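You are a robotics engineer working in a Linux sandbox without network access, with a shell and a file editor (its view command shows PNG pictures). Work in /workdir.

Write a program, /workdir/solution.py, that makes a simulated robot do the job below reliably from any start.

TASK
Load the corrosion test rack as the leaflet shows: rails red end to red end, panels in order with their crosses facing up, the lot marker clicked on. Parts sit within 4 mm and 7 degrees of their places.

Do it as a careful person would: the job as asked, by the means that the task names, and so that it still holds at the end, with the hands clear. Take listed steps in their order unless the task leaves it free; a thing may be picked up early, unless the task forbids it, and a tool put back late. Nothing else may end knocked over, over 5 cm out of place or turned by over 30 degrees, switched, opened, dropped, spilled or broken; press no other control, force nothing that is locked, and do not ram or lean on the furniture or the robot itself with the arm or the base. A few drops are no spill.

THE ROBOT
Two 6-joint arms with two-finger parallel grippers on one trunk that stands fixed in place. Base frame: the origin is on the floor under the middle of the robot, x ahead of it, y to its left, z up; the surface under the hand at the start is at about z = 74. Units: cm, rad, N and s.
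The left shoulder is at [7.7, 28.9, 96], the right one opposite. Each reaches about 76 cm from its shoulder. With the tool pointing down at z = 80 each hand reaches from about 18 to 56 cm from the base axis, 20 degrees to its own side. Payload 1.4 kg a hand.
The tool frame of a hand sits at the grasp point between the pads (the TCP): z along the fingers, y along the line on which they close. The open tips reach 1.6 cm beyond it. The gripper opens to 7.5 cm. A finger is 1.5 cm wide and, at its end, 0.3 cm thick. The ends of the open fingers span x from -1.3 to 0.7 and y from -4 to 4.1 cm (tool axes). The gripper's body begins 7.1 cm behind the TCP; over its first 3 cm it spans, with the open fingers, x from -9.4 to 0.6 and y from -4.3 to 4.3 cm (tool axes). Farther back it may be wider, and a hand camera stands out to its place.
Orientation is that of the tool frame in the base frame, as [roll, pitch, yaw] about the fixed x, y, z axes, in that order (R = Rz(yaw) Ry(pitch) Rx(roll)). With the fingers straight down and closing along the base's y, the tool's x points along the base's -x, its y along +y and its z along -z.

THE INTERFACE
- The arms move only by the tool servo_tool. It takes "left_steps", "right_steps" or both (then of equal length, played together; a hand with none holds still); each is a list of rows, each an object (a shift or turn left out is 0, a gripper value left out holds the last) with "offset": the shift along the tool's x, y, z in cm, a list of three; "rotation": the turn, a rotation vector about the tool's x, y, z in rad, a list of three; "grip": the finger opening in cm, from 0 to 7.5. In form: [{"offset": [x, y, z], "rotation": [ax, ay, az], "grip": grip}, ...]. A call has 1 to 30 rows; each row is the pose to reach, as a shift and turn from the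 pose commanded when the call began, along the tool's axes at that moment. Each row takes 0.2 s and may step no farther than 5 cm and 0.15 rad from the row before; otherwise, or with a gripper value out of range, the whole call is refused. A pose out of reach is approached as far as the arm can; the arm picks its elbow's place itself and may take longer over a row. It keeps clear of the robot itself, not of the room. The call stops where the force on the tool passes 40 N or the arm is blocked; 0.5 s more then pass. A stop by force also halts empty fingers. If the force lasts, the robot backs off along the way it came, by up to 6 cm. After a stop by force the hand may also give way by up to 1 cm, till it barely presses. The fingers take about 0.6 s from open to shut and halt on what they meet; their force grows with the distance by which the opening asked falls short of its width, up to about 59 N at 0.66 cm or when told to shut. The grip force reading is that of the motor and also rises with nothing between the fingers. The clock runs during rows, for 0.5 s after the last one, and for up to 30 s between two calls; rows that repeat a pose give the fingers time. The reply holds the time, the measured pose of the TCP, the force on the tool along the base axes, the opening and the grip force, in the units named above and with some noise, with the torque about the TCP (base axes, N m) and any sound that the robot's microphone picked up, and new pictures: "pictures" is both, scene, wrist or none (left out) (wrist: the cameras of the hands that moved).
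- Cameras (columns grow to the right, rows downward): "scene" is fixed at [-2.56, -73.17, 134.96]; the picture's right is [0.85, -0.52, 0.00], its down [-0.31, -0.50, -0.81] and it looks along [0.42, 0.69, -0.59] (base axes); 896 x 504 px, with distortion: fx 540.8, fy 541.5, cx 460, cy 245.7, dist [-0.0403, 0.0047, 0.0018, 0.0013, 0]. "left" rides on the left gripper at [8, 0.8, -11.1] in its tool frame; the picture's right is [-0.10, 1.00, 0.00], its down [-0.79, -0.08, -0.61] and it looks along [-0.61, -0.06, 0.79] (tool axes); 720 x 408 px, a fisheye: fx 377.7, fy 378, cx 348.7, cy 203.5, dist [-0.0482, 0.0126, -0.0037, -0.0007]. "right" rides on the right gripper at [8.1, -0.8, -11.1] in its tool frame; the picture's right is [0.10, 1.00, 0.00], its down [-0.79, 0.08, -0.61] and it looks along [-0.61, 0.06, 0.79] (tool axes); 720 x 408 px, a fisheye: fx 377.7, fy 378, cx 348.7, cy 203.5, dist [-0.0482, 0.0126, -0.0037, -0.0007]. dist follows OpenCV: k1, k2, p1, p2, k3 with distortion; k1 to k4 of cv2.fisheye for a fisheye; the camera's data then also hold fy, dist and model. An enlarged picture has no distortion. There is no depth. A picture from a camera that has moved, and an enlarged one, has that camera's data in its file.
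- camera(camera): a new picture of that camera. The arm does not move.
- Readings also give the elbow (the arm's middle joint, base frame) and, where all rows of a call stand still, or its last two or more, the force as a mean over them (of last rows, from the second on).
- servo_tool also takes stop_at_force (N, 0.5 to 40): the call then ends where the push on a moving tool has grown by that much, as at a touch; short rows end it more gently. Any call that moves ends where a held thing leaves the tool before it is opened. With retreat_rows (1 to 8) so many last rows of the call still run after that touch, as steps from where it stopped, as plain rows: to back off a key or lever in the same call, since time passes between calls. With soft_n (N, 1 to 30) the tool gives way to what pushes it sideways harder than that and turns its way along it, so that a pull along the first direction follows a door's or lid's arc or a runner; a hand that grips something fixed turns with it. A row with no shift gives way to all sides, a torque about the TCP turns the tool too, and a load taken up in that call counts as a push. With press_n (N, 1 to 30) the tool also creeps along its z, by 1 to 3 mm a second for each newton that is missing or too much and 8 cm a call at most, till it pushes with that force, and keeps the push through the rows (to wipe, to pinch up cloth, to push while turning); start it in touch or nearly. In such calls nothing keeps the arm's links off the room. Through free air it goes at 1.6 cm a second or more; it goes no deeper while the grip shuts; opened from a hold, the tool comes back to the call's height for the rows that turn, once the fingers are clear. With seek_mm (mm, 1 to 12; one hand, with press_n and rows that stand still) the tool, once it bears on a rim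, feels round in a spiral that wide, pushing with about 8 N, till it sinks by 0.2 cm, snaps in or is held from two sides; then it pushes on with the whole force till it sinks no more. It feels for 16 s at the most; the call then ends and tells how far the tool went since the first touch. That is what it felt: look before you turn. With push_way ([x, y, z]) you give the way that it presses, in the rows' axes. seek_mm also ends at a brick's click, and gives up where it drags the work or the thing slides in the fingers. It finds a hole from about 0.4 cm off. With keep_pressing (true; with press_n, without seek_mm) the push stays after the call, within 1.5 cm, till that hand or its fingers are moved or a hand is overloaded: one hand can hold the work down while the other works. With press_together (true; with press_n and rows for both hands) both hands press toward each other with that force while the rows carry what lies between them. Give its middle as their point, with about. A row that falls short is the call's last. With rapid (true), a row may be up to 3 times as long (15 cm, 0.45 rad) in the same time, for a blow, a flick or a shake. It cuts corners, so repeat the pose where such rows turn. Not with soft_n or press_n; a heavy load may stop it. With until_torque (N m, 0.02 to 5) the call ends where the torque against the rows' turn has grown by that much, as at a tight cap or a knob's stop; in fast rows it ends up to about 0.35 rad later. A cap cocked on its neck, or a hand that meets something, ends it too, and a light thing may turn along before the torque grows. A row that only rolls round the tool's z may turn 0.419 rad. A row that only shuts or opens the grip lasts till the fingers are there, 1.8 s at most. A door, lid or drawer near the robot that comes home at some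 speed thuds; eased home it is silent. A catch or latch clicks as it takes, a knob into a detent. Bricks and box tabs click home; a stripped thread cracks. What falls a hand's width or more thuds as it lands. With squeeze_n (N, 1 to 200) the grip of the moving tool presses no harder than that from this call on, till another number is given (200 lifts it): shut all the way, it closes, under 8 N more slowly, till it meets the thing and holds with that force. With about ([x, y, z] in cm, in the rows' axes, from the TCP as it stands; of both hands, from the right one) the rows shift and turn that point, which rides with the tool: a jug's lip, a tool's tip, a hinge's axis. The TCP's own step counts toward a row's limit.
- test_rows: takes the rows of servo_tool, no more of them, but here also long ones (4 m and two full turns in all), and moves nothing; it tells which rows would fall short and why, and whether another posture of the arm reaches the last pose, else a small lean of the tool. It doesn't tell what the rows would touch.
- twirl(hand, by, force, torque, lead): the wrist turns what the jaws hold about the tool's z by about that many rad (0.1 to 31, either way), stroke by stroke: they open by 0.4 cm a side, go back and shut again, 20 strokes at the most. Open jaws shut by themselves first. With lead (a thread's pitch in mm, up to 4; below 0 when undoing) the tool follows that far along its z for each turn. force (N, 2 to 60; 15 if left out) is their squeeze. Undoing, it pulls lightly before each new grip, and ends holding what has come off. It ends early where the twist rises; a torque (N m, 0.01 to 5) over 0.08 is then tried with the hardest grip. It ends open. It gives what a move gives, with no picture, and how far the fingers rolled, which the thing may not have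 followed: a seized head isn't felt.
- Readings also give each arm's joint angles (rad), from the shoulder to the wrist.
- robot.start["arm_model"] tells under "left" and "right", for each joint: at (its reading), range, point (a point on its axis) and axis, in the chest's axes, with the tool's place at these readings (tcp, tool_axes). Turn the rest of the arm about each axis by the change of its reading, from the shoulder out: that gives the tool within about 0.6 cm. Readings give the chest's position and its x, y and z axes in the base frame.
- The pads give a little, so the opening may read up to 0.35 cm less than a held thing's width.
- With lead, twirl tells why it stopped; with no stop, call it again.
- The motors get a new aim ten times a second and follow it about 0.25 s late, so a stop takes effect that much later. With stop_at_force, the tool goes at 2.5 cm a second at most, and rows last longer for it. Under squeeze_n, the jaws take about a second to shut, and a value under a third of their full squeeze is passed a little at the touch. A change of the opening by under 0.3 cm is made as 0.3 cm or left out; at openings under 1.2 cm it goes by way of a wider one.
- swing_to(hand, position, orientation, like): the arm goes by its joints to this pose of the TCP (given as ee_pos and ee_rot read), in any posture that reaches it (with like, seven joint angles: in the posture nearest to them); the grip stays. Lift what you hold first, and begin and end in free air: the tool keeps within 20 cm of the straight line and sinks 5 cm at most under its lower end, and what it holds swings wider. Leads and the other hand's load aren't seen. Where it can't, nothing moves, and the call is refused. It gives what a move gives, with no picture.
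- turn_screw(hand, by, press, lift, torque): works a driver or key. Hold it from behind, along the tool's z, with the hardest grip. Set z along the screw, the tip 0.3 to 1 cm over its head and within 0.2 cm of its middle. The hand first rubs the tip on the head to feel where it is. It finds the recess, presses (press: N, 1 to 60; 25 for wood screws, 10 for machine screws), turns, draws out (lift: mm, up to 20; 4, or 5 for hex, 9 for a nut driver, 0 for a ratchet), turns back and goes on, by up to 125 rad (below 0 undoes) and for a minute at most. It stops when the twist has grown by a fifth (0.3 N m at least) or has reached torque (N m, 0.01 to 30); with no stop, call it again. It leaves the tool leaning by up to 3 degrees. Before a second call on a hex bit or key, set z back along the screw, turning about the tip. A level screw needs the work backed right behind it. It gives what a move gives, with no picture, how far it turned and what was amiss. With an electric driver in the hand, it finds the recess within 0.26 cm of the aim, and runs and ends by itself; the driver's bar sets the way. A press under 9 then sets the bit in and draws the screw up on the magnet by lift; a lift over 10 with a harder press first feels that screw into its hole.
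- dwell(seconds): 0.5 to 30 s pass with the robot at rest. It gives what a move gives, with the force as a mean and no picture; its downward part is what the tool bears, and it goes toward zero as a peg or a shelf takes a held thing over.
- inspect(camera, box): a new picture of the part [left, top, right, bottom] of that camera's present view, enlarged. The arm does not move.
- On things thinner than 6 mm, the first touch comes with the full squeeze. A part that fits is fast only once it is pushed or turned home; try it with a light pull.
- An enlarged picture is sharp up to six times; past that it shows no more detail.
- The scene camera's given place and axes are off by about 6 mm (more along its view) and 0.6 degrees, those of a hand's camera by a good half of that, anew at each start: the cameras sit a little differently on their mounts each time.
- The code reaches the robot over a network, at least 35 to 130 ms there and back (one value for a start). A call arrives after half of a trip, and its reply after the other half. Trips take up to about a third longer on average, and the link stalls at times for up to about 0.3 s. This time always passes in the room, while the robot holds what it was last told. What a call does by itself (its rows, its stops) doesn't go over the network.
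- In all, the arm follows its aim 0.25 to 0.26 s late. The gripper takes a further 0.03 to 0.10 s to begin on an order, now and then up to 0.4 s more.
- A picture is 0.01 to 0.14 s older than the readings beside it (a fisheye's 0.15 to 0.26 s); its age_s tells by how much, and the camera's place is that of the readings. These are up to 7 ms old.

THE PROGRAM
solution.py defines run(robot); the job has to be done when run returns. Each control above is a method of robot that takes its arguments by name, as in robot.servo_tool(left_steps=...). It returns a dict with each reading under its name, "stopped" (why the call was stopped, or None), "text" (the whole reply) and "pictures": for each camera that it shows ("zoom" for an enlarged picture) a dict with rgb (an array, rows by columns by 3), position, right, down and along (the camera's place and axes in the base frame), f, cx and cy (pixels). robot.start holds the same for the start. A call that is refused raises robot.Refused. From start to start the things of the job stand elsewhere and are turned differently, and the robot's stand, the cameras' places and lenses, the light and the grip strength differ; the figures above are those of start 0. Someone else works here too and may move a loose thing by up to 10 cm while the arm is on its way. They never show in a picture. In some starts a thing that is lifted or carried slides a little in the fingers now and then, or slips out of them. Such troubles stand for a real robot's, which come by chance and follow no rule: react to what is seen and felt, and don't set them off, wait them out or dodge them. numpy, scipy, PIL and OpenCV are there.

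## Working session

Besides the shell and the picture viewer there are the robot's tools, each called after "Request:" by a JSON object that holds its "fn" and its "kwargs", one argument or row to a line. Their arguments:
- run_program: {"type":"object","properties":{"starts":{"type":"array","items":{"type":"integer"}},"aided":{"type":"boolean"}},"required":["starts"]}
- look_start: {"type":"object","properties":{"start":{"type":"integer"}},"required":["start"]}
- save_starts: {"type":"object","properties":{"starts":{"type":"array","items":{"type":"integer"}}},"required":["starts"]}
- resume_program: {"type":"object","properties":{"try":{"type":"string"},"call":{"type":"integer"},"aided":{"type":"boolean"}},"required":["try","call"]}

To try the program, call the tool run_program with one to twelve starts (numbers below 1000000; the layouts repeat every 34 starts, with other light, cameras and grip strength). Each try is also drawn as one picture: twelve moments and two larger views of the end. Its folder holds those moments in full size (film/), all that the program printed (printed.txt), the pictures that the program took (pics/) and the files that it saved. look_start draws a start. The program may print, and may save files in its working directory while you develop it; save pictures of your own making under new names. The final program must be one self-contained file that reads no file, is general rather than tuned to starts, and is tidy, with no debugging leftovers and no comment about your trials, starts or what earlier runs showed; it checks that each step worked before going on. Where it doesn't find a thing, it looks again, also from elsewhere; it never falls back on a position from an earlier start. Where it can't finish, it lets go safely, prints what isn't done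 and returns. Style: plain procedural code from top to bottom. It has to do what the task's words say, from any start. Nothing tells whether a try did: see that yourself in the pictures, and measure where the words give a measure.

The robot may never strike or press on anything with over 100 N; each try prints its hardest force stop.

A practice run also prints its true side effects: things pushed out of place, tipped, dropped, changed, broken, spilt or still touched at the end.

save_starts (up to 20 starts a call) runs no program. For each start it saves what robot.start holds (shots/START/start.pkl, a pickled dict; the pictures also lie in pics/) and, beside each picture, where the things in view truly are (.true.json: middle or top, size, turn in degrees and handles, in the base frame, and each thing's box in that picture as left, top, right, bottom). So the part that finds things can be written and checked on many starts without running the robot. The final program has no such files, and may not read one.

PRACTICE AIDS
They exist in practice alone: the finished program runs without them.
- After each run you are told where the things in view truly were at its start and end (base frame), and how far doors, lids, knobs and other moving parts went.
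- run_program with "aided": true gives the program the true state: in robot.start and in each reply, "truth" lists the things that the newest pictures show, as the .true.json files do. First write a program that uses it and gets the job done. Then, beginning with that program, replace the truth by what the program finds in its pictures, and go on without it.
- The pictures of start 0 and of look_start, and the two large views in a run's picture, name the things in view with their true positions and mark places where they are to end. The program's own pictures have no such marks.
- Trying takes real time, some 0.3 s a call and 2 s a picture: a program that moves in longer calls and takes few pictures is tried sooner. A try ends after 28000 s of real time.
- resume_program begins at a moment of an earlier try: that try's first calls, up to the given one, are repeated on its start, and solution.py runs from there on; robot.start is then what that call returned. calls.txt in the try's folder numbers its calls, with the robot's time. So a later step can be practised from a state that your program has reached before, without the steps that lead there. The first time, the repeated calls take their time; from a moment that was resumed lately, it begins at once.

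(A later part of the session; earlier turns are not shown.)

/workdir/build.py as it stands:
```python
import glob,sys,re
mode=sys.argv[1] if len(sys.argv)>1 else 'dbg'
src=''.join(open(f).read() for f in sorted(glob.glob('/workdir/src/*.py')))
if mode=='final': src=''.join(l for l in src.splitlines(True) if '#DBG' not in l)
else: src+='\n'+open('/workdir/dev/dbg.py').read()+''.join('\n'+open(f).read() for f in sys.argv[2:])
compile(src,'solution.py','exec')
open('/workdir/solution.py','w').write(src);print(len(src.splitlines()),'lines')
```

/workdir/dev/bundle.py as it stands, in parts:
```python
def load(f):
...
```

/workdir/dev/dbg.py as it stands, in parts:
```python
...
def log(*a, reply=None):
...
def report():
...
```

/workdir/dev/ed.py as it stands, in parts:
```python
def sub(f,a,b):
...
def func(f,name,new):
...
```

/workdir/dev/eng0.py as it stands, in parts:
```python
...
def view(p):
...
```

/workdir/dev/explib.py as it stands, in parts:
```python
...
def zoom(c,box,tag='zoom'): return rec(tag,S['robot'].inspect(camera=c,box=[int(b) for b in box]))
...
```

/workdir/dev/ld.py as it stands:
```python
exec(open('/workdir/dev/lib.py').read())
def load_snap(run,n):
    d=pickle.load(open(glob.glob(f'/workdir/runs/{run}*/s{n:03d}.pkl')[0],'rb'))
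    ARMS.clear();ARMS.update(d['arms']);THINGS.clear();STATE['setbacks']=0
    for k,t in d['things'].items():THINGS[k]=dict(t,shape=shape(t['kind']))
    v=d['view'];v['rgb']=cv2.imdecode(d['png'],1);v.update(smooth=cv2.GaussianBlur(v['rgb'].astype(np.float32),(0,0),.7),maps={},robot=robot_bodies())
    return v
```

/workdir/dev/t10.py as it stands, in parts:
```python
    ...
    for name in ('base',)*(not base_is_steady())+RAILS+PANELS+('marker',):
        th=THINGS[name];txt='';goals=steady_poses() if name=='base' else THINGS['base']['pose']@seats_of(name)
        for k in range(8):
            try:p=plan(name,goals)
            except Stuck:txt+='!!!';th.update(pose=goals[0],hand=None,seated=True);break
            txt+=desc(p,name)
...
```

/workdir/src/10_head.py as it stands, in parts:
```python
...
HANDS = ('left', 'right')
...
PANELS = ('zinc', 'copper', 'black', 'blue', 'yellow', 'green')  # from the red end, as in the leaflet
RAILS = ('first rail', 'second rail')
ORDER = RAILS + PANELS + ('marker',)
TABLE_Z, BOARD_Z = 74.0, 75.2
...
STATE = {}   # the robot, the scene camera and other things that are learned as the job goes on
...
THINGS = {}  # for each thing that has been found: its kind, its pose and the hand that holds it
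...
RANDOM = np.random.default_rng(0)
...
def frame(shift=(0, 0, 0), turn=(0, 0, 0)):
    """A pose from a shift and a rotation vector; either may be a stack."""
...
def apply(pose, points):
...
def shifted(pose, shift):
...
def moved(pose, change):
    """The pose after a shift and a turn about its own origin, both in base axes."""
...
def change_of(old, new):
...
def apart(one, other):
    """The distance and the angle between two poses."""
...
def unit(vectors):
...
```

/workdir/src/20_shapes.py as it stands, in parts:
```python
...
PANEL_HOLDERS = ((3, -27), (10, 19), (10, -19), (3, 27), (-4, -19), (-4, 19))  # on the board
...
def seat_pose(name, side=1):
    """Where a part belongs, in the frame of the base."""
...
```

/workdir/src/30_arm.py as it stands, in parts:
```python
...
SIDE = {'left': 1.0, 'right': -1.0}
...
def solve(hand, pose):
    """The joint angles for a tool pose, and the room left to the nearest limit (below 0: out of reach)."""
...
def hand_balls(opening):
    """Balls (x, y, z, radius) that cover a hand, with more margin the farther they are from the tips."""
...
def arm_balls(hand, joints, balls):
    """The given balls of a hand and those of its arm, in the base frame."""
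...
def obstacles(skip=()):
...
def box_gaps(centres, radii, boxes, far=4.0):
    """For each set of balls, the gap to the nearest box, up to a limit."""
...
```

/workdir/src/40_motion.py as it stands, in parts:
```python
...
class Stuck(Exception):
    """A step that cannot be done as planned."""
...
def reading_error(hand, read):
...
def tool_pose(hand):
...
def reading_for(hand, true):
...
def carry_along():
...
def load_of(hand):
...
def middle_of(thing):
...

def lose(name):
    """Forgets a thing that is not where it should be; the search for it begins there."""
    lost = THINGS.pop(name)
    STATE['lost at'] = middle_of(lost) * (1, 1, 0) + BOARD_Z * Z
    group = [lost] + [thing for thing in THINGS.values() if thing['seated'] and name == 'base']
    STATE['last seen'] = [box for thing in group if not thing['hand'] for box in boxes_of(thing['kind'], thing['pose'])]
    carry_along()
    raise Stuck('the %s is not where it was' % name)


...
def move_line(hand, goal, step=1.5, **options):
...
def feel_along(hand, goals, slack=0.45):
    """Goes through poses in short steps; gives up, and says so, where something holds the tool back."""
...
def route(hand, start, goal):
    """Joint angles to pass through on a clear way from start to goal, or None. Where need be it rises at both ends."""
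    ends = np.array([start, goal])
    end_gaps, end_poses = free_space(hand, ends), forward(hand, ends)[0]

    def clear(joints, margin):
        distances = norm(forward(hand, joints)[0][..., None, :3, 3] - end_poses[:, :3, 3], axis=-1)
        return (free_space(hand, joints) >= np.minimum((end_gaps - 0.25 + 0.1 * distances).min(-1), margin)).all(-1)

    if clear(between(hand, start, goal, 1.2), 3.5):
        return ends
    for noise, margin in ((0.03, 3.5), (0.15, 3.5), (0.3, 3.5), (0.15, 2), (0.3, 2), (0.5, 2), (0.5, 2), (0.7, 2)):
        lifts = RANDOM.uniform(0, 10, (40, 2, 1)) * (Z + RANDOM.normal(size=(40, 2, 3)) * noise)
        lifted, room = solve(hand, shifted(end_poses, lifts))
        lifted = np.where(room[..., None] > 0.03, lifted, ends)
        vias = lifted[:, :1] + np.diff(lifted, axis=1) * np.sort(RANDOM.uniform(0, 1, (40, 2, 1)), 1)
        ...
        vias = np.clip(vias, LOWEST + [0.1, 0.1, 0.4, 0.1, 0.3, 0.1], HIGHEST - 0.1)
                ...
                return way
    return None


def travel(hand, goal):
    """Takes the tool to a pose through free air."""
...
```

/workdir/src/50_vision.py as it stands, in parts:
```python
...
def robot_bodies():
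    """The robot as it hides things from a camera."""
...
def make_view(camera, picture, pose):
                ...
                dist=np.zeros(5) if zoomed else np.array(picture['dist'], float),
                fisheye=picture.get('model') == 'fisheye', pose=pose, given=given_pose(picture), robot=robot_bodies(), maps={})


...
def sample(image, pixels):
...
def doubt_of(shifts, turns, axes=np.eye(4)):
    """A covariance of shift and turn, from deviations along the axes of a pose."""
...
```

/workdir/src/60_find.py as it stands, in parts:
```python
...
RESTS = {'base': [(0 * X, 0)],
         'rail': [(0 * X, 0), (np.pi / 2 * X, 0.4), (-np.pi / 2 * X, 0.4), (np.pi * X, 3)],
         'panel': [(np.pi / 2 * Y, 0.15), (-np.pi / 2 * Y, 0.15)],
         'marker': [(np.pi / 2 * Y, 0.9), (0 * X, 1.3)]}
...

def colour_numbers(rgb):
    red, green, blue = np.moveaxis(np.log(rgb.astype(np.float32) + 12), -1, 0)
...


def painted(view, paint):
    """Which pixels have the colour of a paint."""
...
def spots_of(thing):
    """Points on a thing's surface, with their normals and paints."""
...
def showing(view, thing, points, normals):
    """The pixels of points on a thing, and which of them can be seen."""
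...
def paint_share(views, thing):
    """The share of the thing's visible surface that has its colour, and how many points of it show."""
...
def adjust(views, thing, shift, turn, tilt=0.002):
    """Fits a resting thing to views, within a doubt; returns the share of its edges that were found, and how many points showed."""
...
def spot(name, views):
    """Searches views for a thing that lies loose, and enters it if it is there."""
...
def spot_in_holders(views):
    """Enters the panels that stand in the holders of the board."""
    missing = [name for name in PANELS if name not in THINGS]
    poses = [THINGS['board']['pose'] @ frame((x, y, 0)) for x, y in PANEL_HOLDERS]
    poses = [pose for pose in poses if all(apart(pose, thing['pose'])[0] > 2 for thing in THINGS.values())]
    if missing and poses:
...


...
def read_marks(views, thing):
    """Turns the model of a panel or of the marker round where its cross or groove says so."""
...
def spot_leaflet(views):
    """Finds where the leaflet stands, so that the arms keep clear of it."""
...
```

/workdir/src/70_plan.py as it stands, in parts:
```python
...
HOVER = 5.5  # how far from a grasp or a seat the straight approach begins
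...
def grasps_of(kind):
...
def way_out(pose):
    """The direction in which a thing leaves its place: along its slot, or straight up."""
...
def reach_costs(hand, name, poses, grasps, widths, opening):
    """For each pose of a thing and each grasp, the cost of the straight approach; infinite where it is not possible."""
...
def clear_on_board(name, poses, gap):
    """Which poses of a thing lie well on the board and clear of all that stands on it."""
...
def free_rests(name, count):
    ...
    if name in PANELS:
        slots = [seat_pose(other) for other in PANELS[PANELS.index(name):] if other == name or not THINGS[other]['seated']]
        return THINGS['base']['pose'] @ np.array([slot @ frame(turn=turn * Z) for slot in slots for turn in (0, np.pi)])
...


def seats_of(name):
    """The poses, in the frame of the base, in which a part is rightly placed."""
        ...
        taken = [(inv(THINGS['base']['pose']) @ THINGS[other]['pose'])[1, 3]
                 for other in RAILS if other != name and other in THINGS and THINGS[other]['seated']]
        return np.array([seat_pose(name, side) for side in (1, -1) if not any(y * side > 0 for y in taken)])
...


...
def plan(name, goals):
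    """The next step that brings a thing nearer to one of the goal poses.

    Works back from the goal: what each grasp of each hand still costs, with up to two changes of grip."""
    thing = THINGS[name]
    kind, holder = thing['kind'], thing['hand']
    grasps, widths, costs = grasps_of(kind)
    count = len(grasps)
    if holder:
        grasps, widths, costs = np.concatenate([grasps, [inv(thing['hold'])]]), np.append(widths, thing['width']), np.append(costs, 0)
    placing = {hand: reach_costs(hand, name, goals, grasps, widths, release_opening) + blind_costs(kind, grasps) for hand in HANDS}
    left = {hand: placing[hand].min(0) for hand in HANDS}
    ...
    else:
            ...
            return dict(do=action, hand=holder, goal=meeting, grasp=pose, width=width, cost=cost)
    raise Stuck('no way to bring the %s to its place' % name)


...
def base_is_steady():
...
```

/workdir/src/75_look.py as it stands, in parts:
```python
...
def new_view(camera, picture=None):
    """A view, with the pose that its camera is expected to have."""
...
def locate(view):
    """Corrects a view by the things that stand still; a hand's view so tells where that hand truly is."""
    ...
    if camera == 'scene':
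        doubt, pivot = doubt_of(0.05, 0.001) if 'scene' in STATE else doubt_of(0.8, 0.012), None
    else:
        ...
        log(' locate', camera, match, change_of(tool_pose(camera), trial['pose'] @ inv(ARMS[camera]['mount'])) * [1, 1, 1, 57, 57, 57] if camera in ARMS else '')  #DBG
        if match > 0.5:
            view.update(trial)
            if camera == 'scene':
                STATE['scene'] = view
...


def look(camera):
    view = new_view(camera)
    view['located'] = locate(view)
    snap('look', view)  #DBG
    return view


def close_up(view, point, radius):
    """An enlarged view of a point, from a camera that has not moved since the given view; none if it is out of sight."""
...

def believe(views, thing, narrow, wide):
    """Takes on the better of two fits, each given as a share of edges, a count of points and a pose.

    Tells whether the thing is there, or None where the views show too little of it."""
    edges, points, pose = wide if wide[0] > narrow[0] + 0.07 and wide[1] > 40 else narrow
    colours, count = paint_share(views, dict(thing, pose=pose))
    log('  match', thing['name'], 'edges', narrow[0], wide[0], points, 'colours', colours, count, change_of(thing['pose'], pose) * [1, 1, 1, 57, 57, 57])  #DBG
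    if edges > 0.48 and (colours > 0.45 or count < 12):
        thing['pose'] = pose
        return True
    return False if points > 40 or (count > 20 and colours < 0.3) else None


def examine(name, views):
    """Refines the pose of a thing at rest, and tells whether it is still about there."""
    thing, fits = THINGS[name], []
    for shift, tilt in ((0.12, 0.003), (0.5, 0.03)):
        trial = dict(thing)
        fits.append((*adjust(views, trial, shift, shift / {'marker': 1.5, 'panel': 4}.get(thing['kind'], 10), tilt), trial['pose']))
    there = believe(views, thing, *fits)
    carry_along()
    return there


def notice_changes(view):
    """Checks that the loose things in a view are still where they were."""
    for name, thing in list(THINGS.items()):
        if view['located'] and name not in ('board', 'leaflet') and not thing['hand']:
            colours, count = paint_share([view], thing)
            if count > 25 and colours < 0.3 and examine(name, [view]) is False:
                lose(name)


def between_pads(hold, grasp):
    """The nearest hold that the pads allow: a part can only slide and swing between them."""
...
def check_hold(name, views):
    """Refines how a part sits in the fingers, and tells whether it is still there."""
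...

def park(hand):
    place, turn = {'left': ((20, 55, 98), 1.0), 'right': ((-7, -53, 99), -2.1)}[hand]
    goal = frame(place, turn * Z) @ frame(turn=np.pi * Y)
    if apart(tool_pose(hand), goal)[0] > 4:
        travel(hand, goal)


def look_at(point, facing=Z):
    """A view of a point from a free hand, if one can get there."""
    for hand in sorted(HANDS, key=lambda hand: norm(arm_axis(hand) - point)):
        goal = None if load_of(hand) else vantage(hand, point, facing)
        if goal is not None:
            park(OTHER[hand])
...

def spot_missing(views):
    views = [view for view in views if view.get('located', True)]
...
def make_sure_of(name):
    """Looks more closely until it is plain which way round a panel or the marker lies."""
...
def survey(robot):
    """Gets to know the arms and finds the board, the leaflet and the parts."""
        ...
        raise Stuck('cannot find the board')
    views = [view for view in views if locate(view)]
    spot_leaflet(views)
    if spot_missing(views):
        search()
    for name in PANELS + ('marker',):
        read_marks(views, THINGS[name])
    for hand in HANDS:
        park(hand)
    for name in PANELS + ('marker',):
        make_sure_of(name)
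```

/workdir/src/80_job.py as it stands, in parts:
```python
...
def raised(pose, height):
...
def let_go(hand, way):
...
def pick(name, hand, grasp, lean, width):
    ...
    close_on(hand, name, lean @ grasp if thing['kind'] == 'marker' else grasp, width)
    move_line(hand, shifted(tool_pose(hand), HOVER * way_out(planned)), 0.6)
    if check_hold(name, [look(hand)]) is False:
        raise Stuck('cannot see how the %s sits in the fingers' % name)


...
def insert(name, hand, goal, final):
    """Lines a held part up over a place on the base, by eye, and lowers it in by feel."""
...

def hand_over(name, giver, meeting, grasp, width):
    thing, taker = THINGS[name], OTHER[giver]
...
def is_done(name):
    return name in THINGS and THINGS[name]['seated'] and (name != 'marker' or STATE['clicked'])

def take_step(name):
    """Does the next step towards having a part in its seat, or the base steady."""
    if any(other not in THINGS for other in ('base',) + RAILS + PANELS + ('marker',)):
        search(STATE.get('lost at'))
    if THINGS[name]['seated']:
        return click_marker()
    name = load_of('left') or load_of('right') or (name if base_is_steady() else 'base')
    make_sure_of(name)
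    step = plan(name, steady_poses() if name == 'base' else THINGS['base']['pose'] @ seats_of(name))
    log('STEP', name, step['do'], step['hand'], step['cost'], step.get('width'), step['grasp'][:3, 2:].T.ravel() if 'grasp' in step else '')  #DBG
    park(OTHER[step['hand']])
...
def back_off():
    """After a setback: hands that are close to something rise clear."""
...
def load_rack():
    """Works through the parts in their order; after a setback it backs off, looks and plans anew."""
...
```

```bash
cd /workdir; cat > dev/a2.py <<'E'
exec(open('/workdir/dev/ld.py').read())
for run in ('015_start3','015_start15'):
    n=int(sorted(glob.glob(f'runs/{run}/s*.pkl'))[-1][-7:-4]);v=load_snap(run,n)
    name='second rail';th=THINGS[name];print(th['pose'][:3,3],THINGS['leaflet']['pose'][:3,3])
    grasps,widths,costs=grasps_of('rail')
    for lean in (0,.1,.2,.3,.4,-.1,-.2,-.3,-.4):
        poses=th['pose']@frame(turn=np.array([lean])[:,None]*X)
        path = shifted((poses[:, None] @ grasps)[:, :, None], way_out(poses)[:, None, None] * np.array([[0], [2.5], [HOVER]]))[0][widths<1]
        j,room=solve('right',path);room2=solve('right',reading_for('right',path))[1]
        k=room2.min(-1).argmax()
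        print(lean,room[k],room2[k],box_gaps(*arm_balls('right',j[k],hand_balls(2.6)),obstacles([name])),j[k,0],reading_error('right',path[k,0])*[1,1,1,57,57,57])
E
python3 dev/a2.py
```

```text
[ 60.37 -15.15  78.2 ] [ 72.76 -15.83  74.04]
0 [-1.18 -1.04 -0.88] [-1.31 -1.18 -1.02] [-12.5  -11.08  -9.25] [ 0.15  2.18  0.24 -2.28  0.8   1.37] [-2.18 -0.47  0.77 -0.34 -3.06  0.69]
0.1 [-1.02 -0.88 -0.72] [-1.15 -1.01 -0.86] [-13.09 -11.67  -9.82] [ 0.16  2.19  0.24 -2.19  0.81  1.37] [-2.21 -0.47  0.8  -0.26 -3.06  0.75]
0.2 [-0.85 -0.71 -0.54] [-0.98 -0.84 -0.68] [-13.6  -12.16 -10.29] [ 0.16  2.21  0.24 -2.11  0.83  1.37] [-2.24 -0.47  0.82 -0.18 -3.06  0.81]
0.3 [-0.68 -0.54 -0.41] [-0.81 -0.67 -0.51] [-14.02 -12.55 -10.64] [ 0.16  2.22  0.24 -2.02  0.84  1.38] [-2.26 -0.47  0.85 -0.09 -3.05  0.86]
0.4 [-0.51 -0.41 -0.36] [-0.64 -0.49 -0.33] [-14.46 -12.97 -11.02] [ 0.11  2.23  0.24 -1.98  0.83  1.45] [-2.27 -0.46  0.8  -0.19 -3.05  0.89]
-0.1 [-1.33 -1.19 -1.04] [-1.47 -1.34 -1.19] [-11.81 -10.4   -8.58] [ 0.15  2.16  0.24 -2.36  0.78  1.37] [-2.14 -0.48  0.75 -0.4  -3.06  0.61]
-0.2 [-2.3  -2.33 -2.37] [-1.62 -1.49 -1.34] [-11.05  -9.64  -7.83] [0.15 2.15 0.24 3.84 0.77 1.38] [-2.1  -0.49  0.72 -0.45 -3.06  0.53]
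-0.3 [-1.96 -1.99 -2.03] [-2.03 -2.06 -2.1 ] [-9.14 -7.72 -5.91] [-0.15  2.1   0.24  3.5   0.85  1.78] [-1.93 -0.5   0.49 -1.24 -2.9   0.32]
-0.4 [-1.89 -1.92 -1.96] [-2.01 -1.99 -2.03] [-8.24 -6.81 -5.81] [-0.15  2.08  0.24  3.43  0.86  1.77] [-1.9  -0.52  0.49 -1.22 -2.91  0.26]
[ 61.55 -22.38  78.71] [ 64.63 -15.86  73.99]
0 [-2.14 -2.04 -1.92] [-1.91 -1.81 -1.71] [-5.97 -4.49 -4.29] [ 0.26  2.01  0.24  3.23  2.35 -1.95] [ 2.66  0.88 -0.55 -0.66  2.2   1.53]
0.1 [-2.05 -1.94 -1.83] [-1.83 -1.74 -1.78] [-5.73 -5.45 -4.22] [ 0.27  2.03  0.24  3.3   2.37 -1.96] [ 2.7   0.87 -0.6  -0.55  2.25  1.52]
0.2 [-2.01 -1.9  -1.88] [-1.79 -1.79 -1.83] [-6.01 -5.73 -4.22] [ 0.32  2.03  0.24  3.35  2.37 -2.01] [ 2.7   0.88 -0.62 -0.63  2.27  1.53]
0.3 [-2.04 -1.94 -1.91] [-1.83 -1.81 -1.85] [-5.55 -5.79 -5.44] [ 0.41  2.02  0.24  3.37  2.35 -2.13] [ 2.65  0.91 -0.62 -0.88  2.26  1.57]
0.4 [-2.02 -1.92 -1.95] [-1.82 -1.85 -1.89] [-5.49 -5.37 -4.45] [ 0.46  2.02  0.24  3.41  2.36 -2.2 ] [ 2.64  0.92 -0.65 -0.96  2.27  1.58]
-0.1 [-2.12 -2.01 -1.95] [-1.89 -1.86 -1.9 ] [-7.01 -5.59 -4.99] [0.   2.05 0.24 3.41 0.94 1.5 ] [ 2.32  0.67 -0.63  0.76  3.42  1.79]
-0.2 [-2.16 -2.05 -1.93] [-1.93 -1.82 -1.86] [-5.89 -5.64 -4.23] [0.05 2.03 0.24 3.37 0.91 1.44] [ 2.25  0.69 -0.66  0.5   3.44  1.83]
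-0.3 [-2.23 -2.12 -2.01] [-1.99 -1.89 -1.8 ] [-5.95 -4.7  -4.27] [0.04 2.01 0.24 3.31 0.9  1.43] [ 2.18  0.71 -0.66  0.37  3.41  1.9 ]
-0.4 [-2.28 -2.18 -2.08] [-2.05 -1.95 -1.84] [-4.98 -4.65 -4.22] [0.04 1.99 0.24 3.24 0.89 1.41] [ 2.12  0.72 -0.67  0.24  3.38  1.95]
```

```bash
cd /workdir; grep 'guess.*rail' runs/015_start3/log.txt runs/015_start15/log.txt | cut -c15-160; grep -h 'locate scene' runs/015*/log.txt | awk '{print $4}' | sort | uniq -c | tr '\n' ' '; ./sm 015 7:72 15:1 3:1 14:24
```

```text
3/log.txt:   6.8    guess first rail 0.72 [ 41.35 -15.43  75.19] [-0.  0.  1.] edges 0.71 colours 0.93
3/log.txt:   6.8    guess first rail 0.64 [ 41.32 -15.45  78.2 ] [-0. -0. -1.] edges 0.65 colours 0.78
3/log.txt:   6.8    guess first rail 0.64 [ 60.37 -15.15  78.2 ] [-0.  0. -1.] edges 0.72 colours 0.81
3/log.txt:   6.8    guess second rail 0.64 [ 60.37 -15.15  78.2 ] [-0.  0. -1.] edges 0.72 colours 0.81
3/log.txt:   6.8    guess second rail 0.61 [ 59.71 -15.    75.2 ] [-0. -0.  1.] edges 0.63 colours 0.74
3/log.txt:   6.8    guess second rail 0.52 [ 62.66 -14.97  75.61] [-1.   -0.06  0.  ] edges 0.5 colours 0.67
15/log.txt:   7.2    guess first rail 0.82 [ 35.71 -19.67  75.21] [ 0. -0.  1.] edges 0.81 colours 0.82
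15/log.txt:   7.2    guess first rail 0.77 [ 35.7  -19.64  78.2 ] [-0.  0. -1.] edges 0.76 colours 0.78
15/log.txt:   7.2    guess first rail 0.68 [ 36.87 -20.95  78.2 ] [ 0.  0. -1.] edges 0.54 colours 0.7
15/log.txt:   7.2    guess second rail 0.47 [64.83 20.75 76.11] [-0.09 -0.27 -0.96] edges 0.57 colours 0.39
15/log.txt:   7.2    guess second rail 0.46 [64.56 19.43 74.4 ] [-0.77  0.64 -0.  ] edges 0.24 colours 0.2
15/log.txt:   7.2    guess second rail 0.44 [53.07  7.68 75.6 ] [-0.8  0.6 -0. ] edges 0.2 colours 0.15
15/log.txt:   7.2    guess second rail 0.44 [63.6  24.53 74.4 ] [ 0.46 -0.89  0.  ] edges 0.3 colours 0.25
15/log.txt:   7.2    guess second rail 0.42 [62.12 18.32 73.99] [-0. -0.  1.] edges 0.26 colours 0.35
15/log.txt:   7.2    guess second rail 0.42 [65.31 21.44 74.4 ] [-0.52  0.86 -0.  ] edges 0.29 colours 0.22
15/log.txt:  24.1    guess second rail 0.43 [63.98  8.36 77.  ] [ 0. -0. -1.] edges 0.27 colours 0.26
15/log.txt:  31.7    guess second rail 0.64 [ 61.55 -22.38  78.71] [ 0.49  0.16 -0.85] edges 0.9 colours 0.76
15/log.txt:  31.7    guess second rail 0.6 [ 62.26 -22.75  75.2 ] [-0. -0.  1.] edges 0.5 colours 0.68
15/log.txt:  31.7    guess second rail 0.52 [ 62.88 -22.79  77.  ] [-0. -0. -1.] edges 0.47 colours 0.63
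      6 0.0       2 0.62       1 0.63       3 0.65       2 0.66       4 0.67       7 0.68       4 0.69       2 0.7       1 0.71       1 0.72       2 0.73       2 0.75       1 0.77       2 0.79       3 0.8       3 0.81 
```

View /workdir/my/m.png

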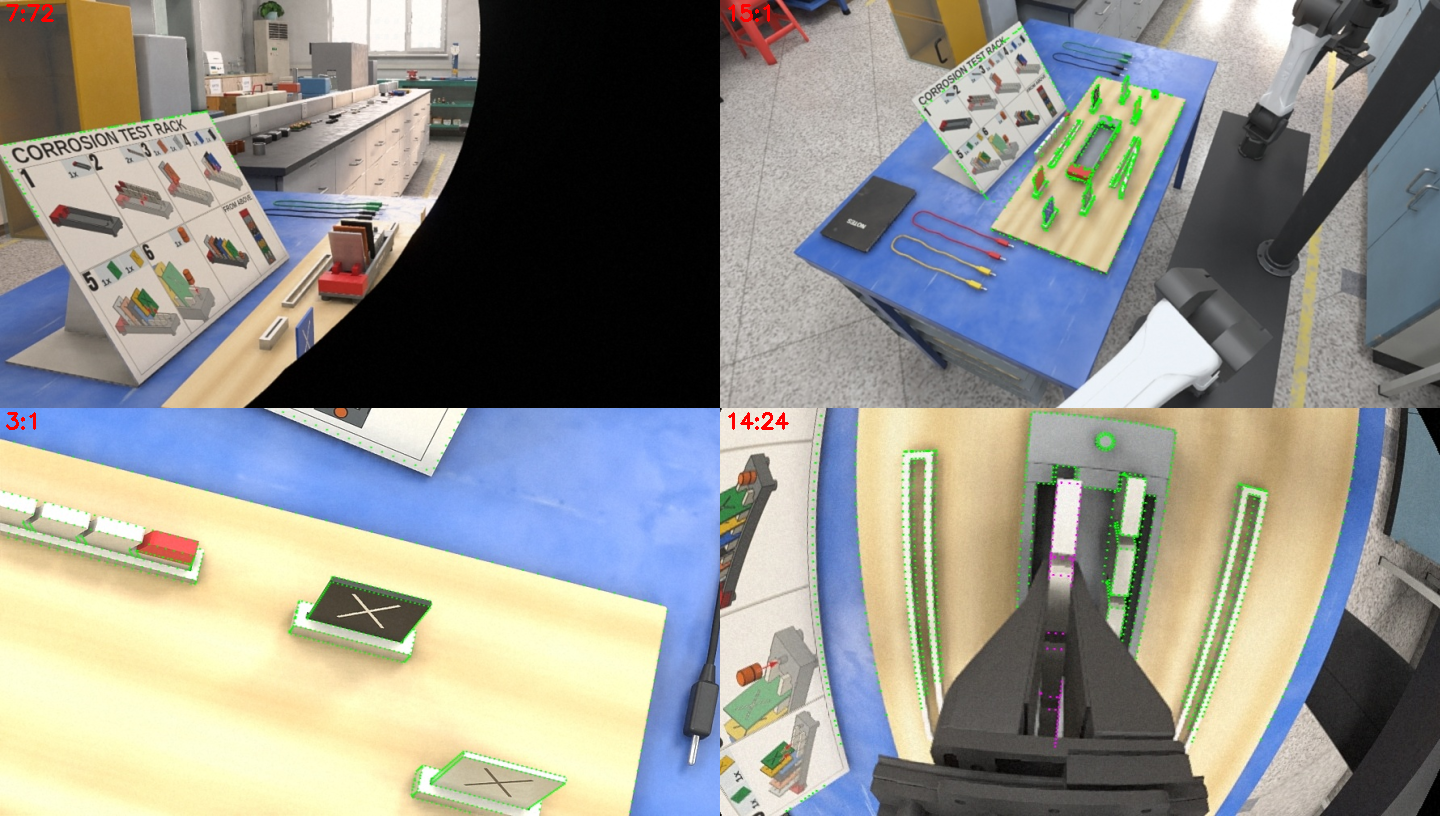

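```bash
cd /workdir; python3 - <<'E'
import glob,json,numpy as np
o=[]
for s in sorted(map(int,[p.split('/')[1] for p in glob.glob('shots/*')])):
    p=json.load(open(f'shots/{s}/pics/000_scene.json'));o.append('%d:%s'%(s,np.round(p['position']).astype(int).tolist()))
print(*o)
E
grep -n -A45 'STEP second rail place' runs/015_start14/log.txt | sed -n '22,105p' | grep -v 'snap\|match\|zoom' | cut -c1-140
```

```text
0:[-3, -73, 135] 1:[16, 47, 171] 2:[4, 42, 165] 3:[24, -21, 175] 4:[-13, 24, 139] 5:[-20, -125, 178] 6:[21, -72, 146] 7:[22, 59, 110] 8:[14, 76, 195] 9:[9, -80, 138] 10:[16, -32, 171] 11:[-13, 21, 154] 12:[-2, -72, 137] 13:[7, 70, 185] 14:[-3, -107, 151] 15:[15, 55, 161] 16:[1, 42, 167] 17:[7, -7, 173] 18:[75, -48, 153] 19:[17, -86, 147] 20:[29, -3, 178] 21:[-1, 45, 163] 22:[5, -94, 157] 23:[5, 92, 155] 24:[94, -69, 146] 25:[26, -30, 170] 26:[18, -67, 147] 27:[23, -85, 146] 28:[24, -41, 170] 29:[-27, -117, 185] 30:[0, 80, 153] 31:[16, 53, 143] 32:[8, -74, 151] 33:[28, -75, 150]
207- 122.2  locate right 0.83 [-0.02  0.01  0.04 -0.07 -0.06  0.02]
210- 122.2   hold second rail [-0.18 -0.01  0.13  0.01 -0.06 -0.02]
212- 122.2 stage 2 [ 0.04 -0.    0.3 ] [ 0.15  0.22 -0.03] error 0.04
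213- 123.8   servo right 2 F [5.3 2.3 0.3] op 0.72 lag [ 0.05 -0.    0.03  0.07 -0.05 -0.07]
214- 125.0   servo right 2 F [0.1 0.5 0.6] op 0.72 lag [-0.01 -0.05  0.09  0.15 -0.04  0.02]
215- 126.1   servo right 2 F [0.8 0.3 1. ] op 0.72 lag [-0.02 -0.05  0.04  0.22 -0.03 -0.01]
216- 127.5   servo right 3 F [ 7.   4.6 -1.8] op 0.72 lag [ 0.07  0.13 -0.15  0.46  0.06  0.03]
217- 128.7   servo right 2 F [-3.8 -2.3  0.7] op 0.72 lag [-0.01  0.17 -0.09  1.2   0.1  -0.09]
218- 129.9   servo right 2 F [-4.7 -1.8  4.3] op 0.72 lag [-0.01  0.27  0.05  1.54  0.3  -0.09]
219- 131.0   servo right 2 F [-2.4 -2.9  4.6] op 0.72 lag [-0.01  0.24  0.08  1.36  0.41 -0.13]
220- 132.2   servo right 2 F [-0.7 -2.1  5.6] op 0.72 lag [-0.02  0.08  0.17  1.08  0.25 -0.14]
221- 133.4   servo right 2 F [-3.3 -3.6  5.3] op 0.72 lag [-0.01  0.12  0.11  0.96  0.36 -0.12]
222- 134.6   servo right 2 F [-5.1 -4.3  6.9] op 0.72 lag [-0.01  0.11  0.28  0.67  0.31 -0.1 ]
223- 134.6  locate right 0.81 [ 0.06 -0.19  0.13 -0.16 -0.27 -0.28]
226- 134.6   hold second rail [-0.18 -0.01  0.13  0.01 -0.06 -0.02]
228- 134.6 inserted [0.03 0.1  0.42] [-0.02  0.55 -0.42]
229- 137.2   servo right 7 F [ 2.8  1.1 -2.6] op 0.72 lag [-0.01  0.04 -0.18  0.01 -0.    0.12]
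230- 137.2 SETBACK the second rail did not go in
231- 139.5   servo right 6 F [ 1.6  1.  -1.3] op 0.72 lag [-0.1   0.15 -0.3  -0.1   0.13  0.06]
232: 139.5 STEP second rail place right 0.47 None 
233- 140.7   servo right 2 F [ 3.2  1.9 -0.4] op 0.72 lag [-0.14  0.05 -0.05 -0.06  0.08 -0.13]
234- 140.7  locate right 0.82 [ 0.01  0.1  -0.12  0.07  0.07 -0.  ]
237- 140.7   hold second rail [-0.18 -0.01  0.13  0.01 -0.06 -0.02]
239- 140.7 stage 0 [-0.01 -0.12  2.48] [-0.16 -3.39 -0.17] error 0.15
240- 142.5   servo right 3 F [ 3.8  2.4 -0.8] op 0.72 lag [-0.01 -0.03 -0.05  0.02  0.17  0.03]
241- 142.5  locate right 0.82 [-0.06  0.14 -0.02 -0.03  0.04  0.26]
246- 142.5   hold second rail [-0.18 -0.01  0.13  0.01 -0.06 -0.02]
248- 142.5 stage 1 [-0.12 -0.11  1.14] [-0.28 -0.03  0.31] error 0.2
249- 144.4   servo right 1 F [0.3 0.4 0.3] op 0.72 lag [-0.04  0.09  0.13 -0.15 -0.23 -0.01]
250- 145.3   servo right 1 F [-0.4  0.5  0.6] op 0.72 lag [-0.02  0.04  0.08 -0.15 -0.23 -0.13]
251- 146.3   servo right 1 F [-0.3  0.1  1.3] op 0.72 lag [ 0.1   0.05  0.04  0.13  0.11 -0.21]
252- 146.3  locate right 0.82 [ 0.01 -0.03  0.06 -0.01 -0.11 -0.05]
255- 146.3   hold second rail [-0.18 -0.01  0.13  0.01 -0.06 -0.02]
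257- 146.3 stage 2 [-0.04  0.13  0.11] [ 0.01  0.14 -0.23] error 0.18
258- 147.7   servo right 1 F [ 1.9  1.1 -0.8] op 0.72 lag [ 0.03 -0.01 -0.19  0.14  0.11  0.14]
259- 148.7   servo right 1 F [ 2.7  2.4 -0.9] op 0.72 lag [-0.07 -0.05  0.01  0.09  0.11  0.14]
260- 149.7   servo right 1 F [ 0.  -0.2  0.7] op 0.72 lag [ 0.05 -0.06  0.06  0.14  0.    0.17]
261- 149.7  locate right 0.83 [-0.01 -0.01 -0.01  0.01  0.01 -0.  ]
264- 149.7   hold second rail [-0.18 -0.01  0.13  0.01 -0.06 -0.02]
266- 149.7 stage 3 [0.05 0.02 0.07] [-0.02  0.17  0.19] error 0.07
267- 151.3   servo right 2 F [-0.2  0.2  0.7] op 0.72 lag [-0.01 -0.    0.04  0.09  0.01  0.09]
268- 152.7   servo right 3 F [-3.8 -1.7 -0.4] op 0.72 lag [0.02 0.01 0.11 0.06 0.19 0.26]
269- 154.1   servo right 3 F [ 2.6  3.2 -1.3] op 0.72 lag [ 0.02  0.1  -0.1   0.18  0.05  0.18]
270- 155.2   servo right 2 F [-3.7 -1.7 -0.2] op 0.72 lag [ 0.02  0.14 -0.05  0.69  0.2   0.25]
271- 156.4   servo right 2 F [-4.  -2.4 -0.9] op 0.72 lag [-0.02  0.22 -0.03  0.41  0.11  0.15]
272- 157.6   servo right 2 F [ 0.4 -1.1 -0.2] op 0.72 lag [-0.    0.15  0.03  0.3   0.06  0.17]
273- 158.8   servo right 2 F [ 5.1  2.3 -1.8] op 0.72 lag [ 0.01  0.1  -0.05  0.35  0.18  0.13]
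274- 159.9   servo right 2 F [ 1.5 -0.5  1.9] op 0.72 lag [-0.06  0.15  0.04  0.24  0.13  0.15]
275- 161.1   servo right 2 F [2.6 2.4 7.3] op 0.72 lag [-0.    0.11  0.31  0.12  0.13  0.15]
276- 161.1  locate right 0.81 [ 0.05 -0.17  0.08 -0.07  0.02 -0.19]
--
316: 186.6 STEP second rail place right 2.05 None 
317- 188.1   servo right 2 F [-4.  -0.4  0.4] op 0.72 lag [ 0.2  -0.1   0.02  0.52 -0.2   0.22]
318- 188.1  locate right 0.79 [ 0.08 -0.14  0.03 -0.06 -0.02 -0.13]
321- 188.1   hold second rail [-0.13 -0.01 -0.29 -0.03 -2.9  -0.01]
323- 188.1 stage 0 [0.37 0.29 2.7 ] [ 0.24 -2.95 -0.08] error 0.49
324- 189.8   servo right 2 F [ 3.2  1.2 -0.6] op 0.72 lag [-0.08 -0.12 -0.09 -0.17  0.41 -0.15]
325- 189.8  locate right 0.8 [-0.1   0.12 -0.02  0.05 -0.05  0.18]
```

```bash
cd /workdir; cat > dev/p3.py <<'E'
import sys; sys.path.insert(0,'/workdir/dev')
from ed import *
sub('60',"(np.pi / 2 * X, 0.4), (-np.pi / 2 * X, 0.4), (np.pi * X, 3)],","(np.pi / 2 * X, 0.4), (-np.pi / 2 * X, 0.4)],")
sub('60',"'panel': [(np.pi / 2 * Y, 0.15), (-np.pi / 2 * Y, 0.15)],","'panel': [(np.pi / 2 * Y, 0.15), (0 * X, 0)],")
sub('60','''    """Enters the panels that stand in the holders of the board."""
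    missing = [name for name in PANELS if name not in THINGS]
    poses = [THINGS['board']['pose'] @ frame((x, y, 0)) for x, y in PANEL_HOLDERS]
''','''    """Enters the panels that stand in the holders of the board or in the slots of the rack."""
    missing = [name for name in PANELS if name not in THINGS]
    poses = [THINGS['board']['pose'] @ frame((x, y, 0)) for x, y in PANEL_HOLDERS]
    if 'base' in THINGS and all(is_seated(name) for name in RAILS):
        poses += [THINGS['base']['pose'] @ seat_pose(name) for name in PANELS]
''')
sub('60',"""def colour_numbers(""","""def is_seated(name):
    return name in THINGS and THINGS[name]['seated']


def colour_numbers(""")
sub('70',"""                 for other in RAILS if other != name and other in THINGS and THINGS[other]['seated']]""","""                 for other in RAILS if other != name and is_seated(other)]""")
sub('70',"if other == name or not THINGS[other]['seated']]","if not is_seated(other)]")
sub('80',"    return name in THINGS and THINGS[name]['seated'] and (","    return is_seated(name) and (")
sub('40',"""    lost = THINGS.pop(name)
    STATE['lost at'] = middle_of(lost) * (1, 1, 0) + BOARD_Z * Z
""","""    lost = STATE['lost'] = THINGS.pop(name)
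""")
func('70','steady_poses','''
def level(pose):
    return frame((*pose[:2, 3], BOARD_Z), np.arctan2(pose[1, 0], pose[0, 0]) * Z)


def steady_poses():
    """The nearest poses in which the base stands with all its feet on the board."""
    changes = RANDOM.uniform(-1, 1, (4000, 6)) * RANDOM.uniform(0, 1, (4000, 1)) * (10, 10, 0, 0, 0, 0.4)
    changes = changes[np.argsort(norm(changes * (1, 1, 1, 1, 1, 8), axis=1))]
    poses = moved(np.tile(level(THINGS['base']['pose']), (4000, 1, 1)), changes)
    return poses[clear_on_board('base', poses, 0.5)][:5]
''')
func('75','believe','''
def believe(views, thing, narrow, wide):
    """Takes on the better of two fits, each given as a share of edges, a count of points and a pose.

    Tells whether the thing is there, or None where the views show too little of it."""
    edges, points, pose = wide if wide[0] > narrow[0] + 0.07 and wide[1] > 40 else narrow
    colours, count = paint_share(views, dict(thing, pose=pose))
    log('  match', thing['name'], 'edges', narrow[0], wide[0], points, 'colours', colours, count, change_of(thing['pose'], pose) * [1, 1, 1, 57, 57, 57])  #DBG
    if edges > 0.6 or (edges > 0.48 and (colours > 0.3 or count < 20)):
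        thing['pose'] = pose
        return True
    return False if points > 40 else None
''')
func('75','examine','''
def examine(name, views):
    """Refines the pose of a thing at rest, and tells whether it is still about there."""
    thing, fits = THINGS[name], []
    flat = name == 'base' and base_is_steady()
    for shift, tilt in ((0.12, 0.003), (0.5, 0.003 if flat else 0.03)):
        trial = dict(thing)
        match = adjust(views, trial, shift, shift / {'marker': 1.5, 'panel': 4}.get(thing['kind'], 10), tilt)
        fits.append((*match, level(trial['pose']) if flat else trial['pose']))
    there = believe(views, thing, *fits)
    carry_along()
    return there
''')
func('75','notice_changes','''
def notice_changes(view):
    """Checks that a view does not show bare ground where a loose thing should be."""
    for name, thing in list(THINGS.items()):
        if view['located'] and name not in ('board', 'leaflet') and not thing['hand'] and not thing['seated']:
            pixels, seen = showing(view, thing, *spots_of(thing)[:2])
            bare = sample(painted(view, 'wood') | painted(view, 'table'), pixels[seen])
            if bare.sum() > max(15, 0.6 * len(bare)) and examine(name, [view]) is False:
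                lose(name)
''')
func('75','park','''
def park(hand):
    """Takes an arm out of the way, to its side or behind, whichever hides less from the scene camera."""
    side, eye = SIDE[hand], STATE['scene']['pose'][:3, 3]
    goals = frame([(20, 55 * side, 98), (-7, 53 * side, 99)], np.outer([1.0, 2.1], side * Z)) @ frame(turn=np.pi * Y)
    rays = unit(apply(THINGS['board']['pose'], [(x, y, 3) for x in range(-18, 19, 6) for y in range(-36, 37, 6)]) - eye)
    centres, radii = arm_balls(hand, solve(hand, goals)[0], hand_balls(2))
    hidden = (norm(np.cross(centres[:, :, None] - eye, rays), axis=-1) < radii[:, None] + 3).any(1).mean(1)
    goal = goals[np.argmin(hidden + [0, 0.03])]
    if apart(tool_pose(hand), goal)[0] > 4:
        travel(hand, goal)
''')
func('75','spot_missing','''
def missing():
    return [name for name in ('base',) + RAILS + ('marker',) + PANELS if name not in THINGS]


def spot_missing(views):
    views = [view for view in views if view['located']]
    lost = STATE.get('lost')
    if views and lost and lost['name'] in missing() and not lost['hand']:
        THINGS[lost['name']] = lost
        if not examine(lost['name'], views):
            del THINGS[lost['name']]
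        carry_along()
    if views:
        spot_in_holders(views)
        for name in missing():
            spot(name, views)
        carry_along()
''')
func('75','search','''
def search(views=()):
    """Looks for the things that are missing, from ever more places."""
    board, views = THINGS['board']['pose'], list(views)
    places = list(apply(board, [(0, -22, 0), (0, 22, 0), (0, 0, 0), (-14, -35, 0), (-14, 35, 0), (14, -25, 0), (14, 25, 0), (-16, 0, 0)]))
    for hand in HANDS:
        park(hand)
    scene = look('scene')
    if 'lost' in STATE:
        near = middle_of(STATE['lost']) * (1, 1, 0) + BOARD_Z * Z
        places = [near] + sorted(places, key=lambda place: norm(place - near))
    else:
        spot_missing(views + [scene] + [view for place in places[:3] for view in close_up(scene, place, 18)])
    for place in places:
        if missing():
            log('search', missing(), place)  #DBG
            spot_missing(close_up(scene, place, 18) + look_at(place) + [scene])
    STATE['last seen'] = []
    if missing():
        raise Stuck('cannot find: ' + ', '.join(missing()))
''')
sub('75',"""    if match > 0.5:
        zoom['pose'] = trial['pose']
""","""    zoom.update(pose=trial['pose'] if match > 0.5 else zoom['pose'], located=match > 0.5 or view['located'])
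""")
sub('75',"""            view.update(trial)
""","""            view.update(trial, located=True)
""")
sub('75',"""    view = new_view(camera)
    view['located'] = locate(view)
""","""    view = new_view(camera)
    locate(view)
""")
sub('50',"robot=robot_bodies(), maps={})","robot=robot_bodies(), maps={}, located=False)")
sub('75',"""    views = [view for view in views if locate(view)]
    spot_leaflet(views)
    if spot_missing(views):
        search()
    for name in PANELS + ('marker',):
        read_marks(views, THINGS[name])
    for hand in HANDS:
        park(hand)
    for name in PANELS + ('marker',):
""","""    STATE['scene'] = views[0] = dict(views[0], pose=views[0]['pose'].copy())
    views = [view for view in views if locate(view)]
    spot_leaflet(views)
    search(view for view in views if view['camera'] != 'scene')
    for name in PANELS + ('marker',):
        read_marks(views, THINGS[name])
""")
sub('75',"doubt_of(0.05, 0.001) if 'scene' in STATE else doubt_of(0.8, 0.012)","doubt_of(0.05, 0.001) if STATE['scene']['located'] else doubt_of(0.8, 0.012)")
sub('75',"    STATE['scene'] = views[0] = dict(views[0], pose=views[0]['pose'].copy())\n","    STATE['scene'] = views[0]\n")
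sub('80',"""    if any(other not in THINGS for other in ('base',) + RAILS + PANELS + ('marker',)):
        search(STATE.get('lost at'))
""","""    if missing():
        search()
""")
sub('80',"""    name = load_of('left') or load_of('right') or (name if base_is_steady() else 'base')
    make_sure_of(name)
    step = plan(name, steady_poses() if name == 'base' else THINGS['base']['pose'] @ seats_of(name))
""","""    unsteady = not base_is_steady() and not is_seated(RAILS[0]) and len(steady_poses()) > 0 and STATE['setbacks'] < 3
    name = load_of('left') or load_of('right') or ('base' if unsteady else name)
    make_sure_of(name)
    step = plan(name, steady_poses() if name == 'base' else THINGS['base']['pose'] @ seats_of(name))
    if step is None:
        if THINGS[name]['hand']:
            put_down(THINGS[name]['hand'])
        lose(name, 'there is no way to bring the %s to its place')
""")
sub('40',"def lose(name):","def lose(name, complaint='the %s is not where it was'):")
sub('40',"    raise Stuck('the %s is not where it was' % name)","    raise Stuck(complaint % name)")
sub('70',"    raise Stuck('no way to bring the %s to its place' % name)\n","    return None\n")
sub('70','''one of the goal poses.

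''','''one of the goal poses, or None.

''')
sub('70',"""    grasps, widths, costs = grasps_of(kind)
    count = len(grasps)
""","""    grasps, widths, costs = grasps_of(kind)
    count = len(grasps)
    if not len(goals):
        return None
""")
sub('80',"""    move_line(hand, shifted(tool_pose(hand), HOVER * way_out(planned)), 0.6)
    if check_hold(name, [look(hand)]) is False:
        raise Stuck('cannot see how the %s sits in the fingers' % name)
""","""    move_line(hand, shifted(tool_pose(hand), (2 if name == 'base' else HOVER) * way_out(planned)), 0.6)
    check_hold(name, [look(hand)])
""")
sub('80',"""def hand_over(""",'''def put_down(hand):
    """Lowers a part, as it is held, on to a free spot of the board and lets it go."""
    name = load_of(hand)
    thing, spots = THINGS[name], apply(THINGS['board']['pose'], RANDOM.uniform((-13, -32, 0), (13, 32, 0), (600, 3)))
    poses = frame(turn=RANDOM.uniform(-np.pi, np.pi, (600, 1)) * Z) @ thing['pose']
    corners = apply(poses, thing['shape']['points'])
    poses = shifted(poses, spots + (0.1 - corners[..., 2].min(1, keepdims=True)) * Z - corners.mean(1) * (1, 1, 0))
    poses = poses[clear_on_board(name, poses, 1.5)]
    if len(poses):
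        costs = reach_costs(hand, name, poses, inv(thing['hold'])[None], np.array([thing['width']]), release_opening)[:, 0]
        if np.isfinite(costs.min()):
            goal = poses[(costs + 0.02 * apart(poses, thing['pose'])[0]).argmin()]
            travel(hand, raised(goal, HOVER) @ inv(thing['hold']))
            look(hand)
    feel_along(hand, [shifted(tool_pose(hand), (BOARD_Z - apply(thing['pose'], thing['shape']['points'])[:, 2].min()) * Z)])
    let_go(hand, Z)


def hand_over(''')
func('80','run','''
def withdraw():
    """Puts down what is held and takes the hands clear."""
    for hand in HANDS:
        try:
            if load_of(hand):
                put_down(hand)
            back_off()
            park(hand)
        except Stuck as reason:
            print('The %s hand is not back at its side: %s.' % (hand, reason))


def run(robot):
    try:
        survey(robot)
        report()  #DBG
        load_rack()
    except Stuck as reason:
        print('Stopped: %s. Not done: %s.' % (reason, ', '.join(name for name in ORDER if not is_done(name)) or 'the last check'))
        if 'scene' in STATE:
            withdraw()
    report()  #DBG
''')
s=open('/workdir/dev/t10.py').read()
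s=s.replace("""            try:p=plan(name,goals)
            except Stuck:txt""","""            p=plan(name,goals)
            if p is None:txt""")
open('/workdir/dev/t10.py','w').write(s)
E
python3 dev/p3.py; python3 build.py dbg; grep -n "def survey" -A22 src/75_look.py
```

```text
1951 lines
208:def survey(robot):
209-    """Gets to know the arms and finds the board, the leaflet and the parts."""
210-    STATE.update(robot=robot, setbacks=0)
211-    for hand in HANDS:
212-        ARMS[hand] = dict(normal=np.eye(22), sum=np.zeros(22), model=np.zeros(22), fix=np.eye(4), rest=np.zeros(6))
213-    note(robot.start)
214-    for hand, arm in ARMS.items():
215-        arm['mount'] = inv(arm['read']) @ given_pose(robot.start['pictures'][hand])
216-    views = [new_view('scene', robot.start['pictures']['scene'])] + [calibrate(hand) for hand in HANDS]
217-    if not spot_board(views):
218-        raise Stuck('cannot find the board')
219-    STATE['scene'] = views[0]
220-    views = [view for view in views if locate(view)]
221-    spot_leaflet(views)
222-    search(view for view in views if view['camera'] != 'scene')
223-    for name in PANELS + ('marker',):
224-        read_marks(views, THINGS[name])
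225-        make_sure_of(name)
```

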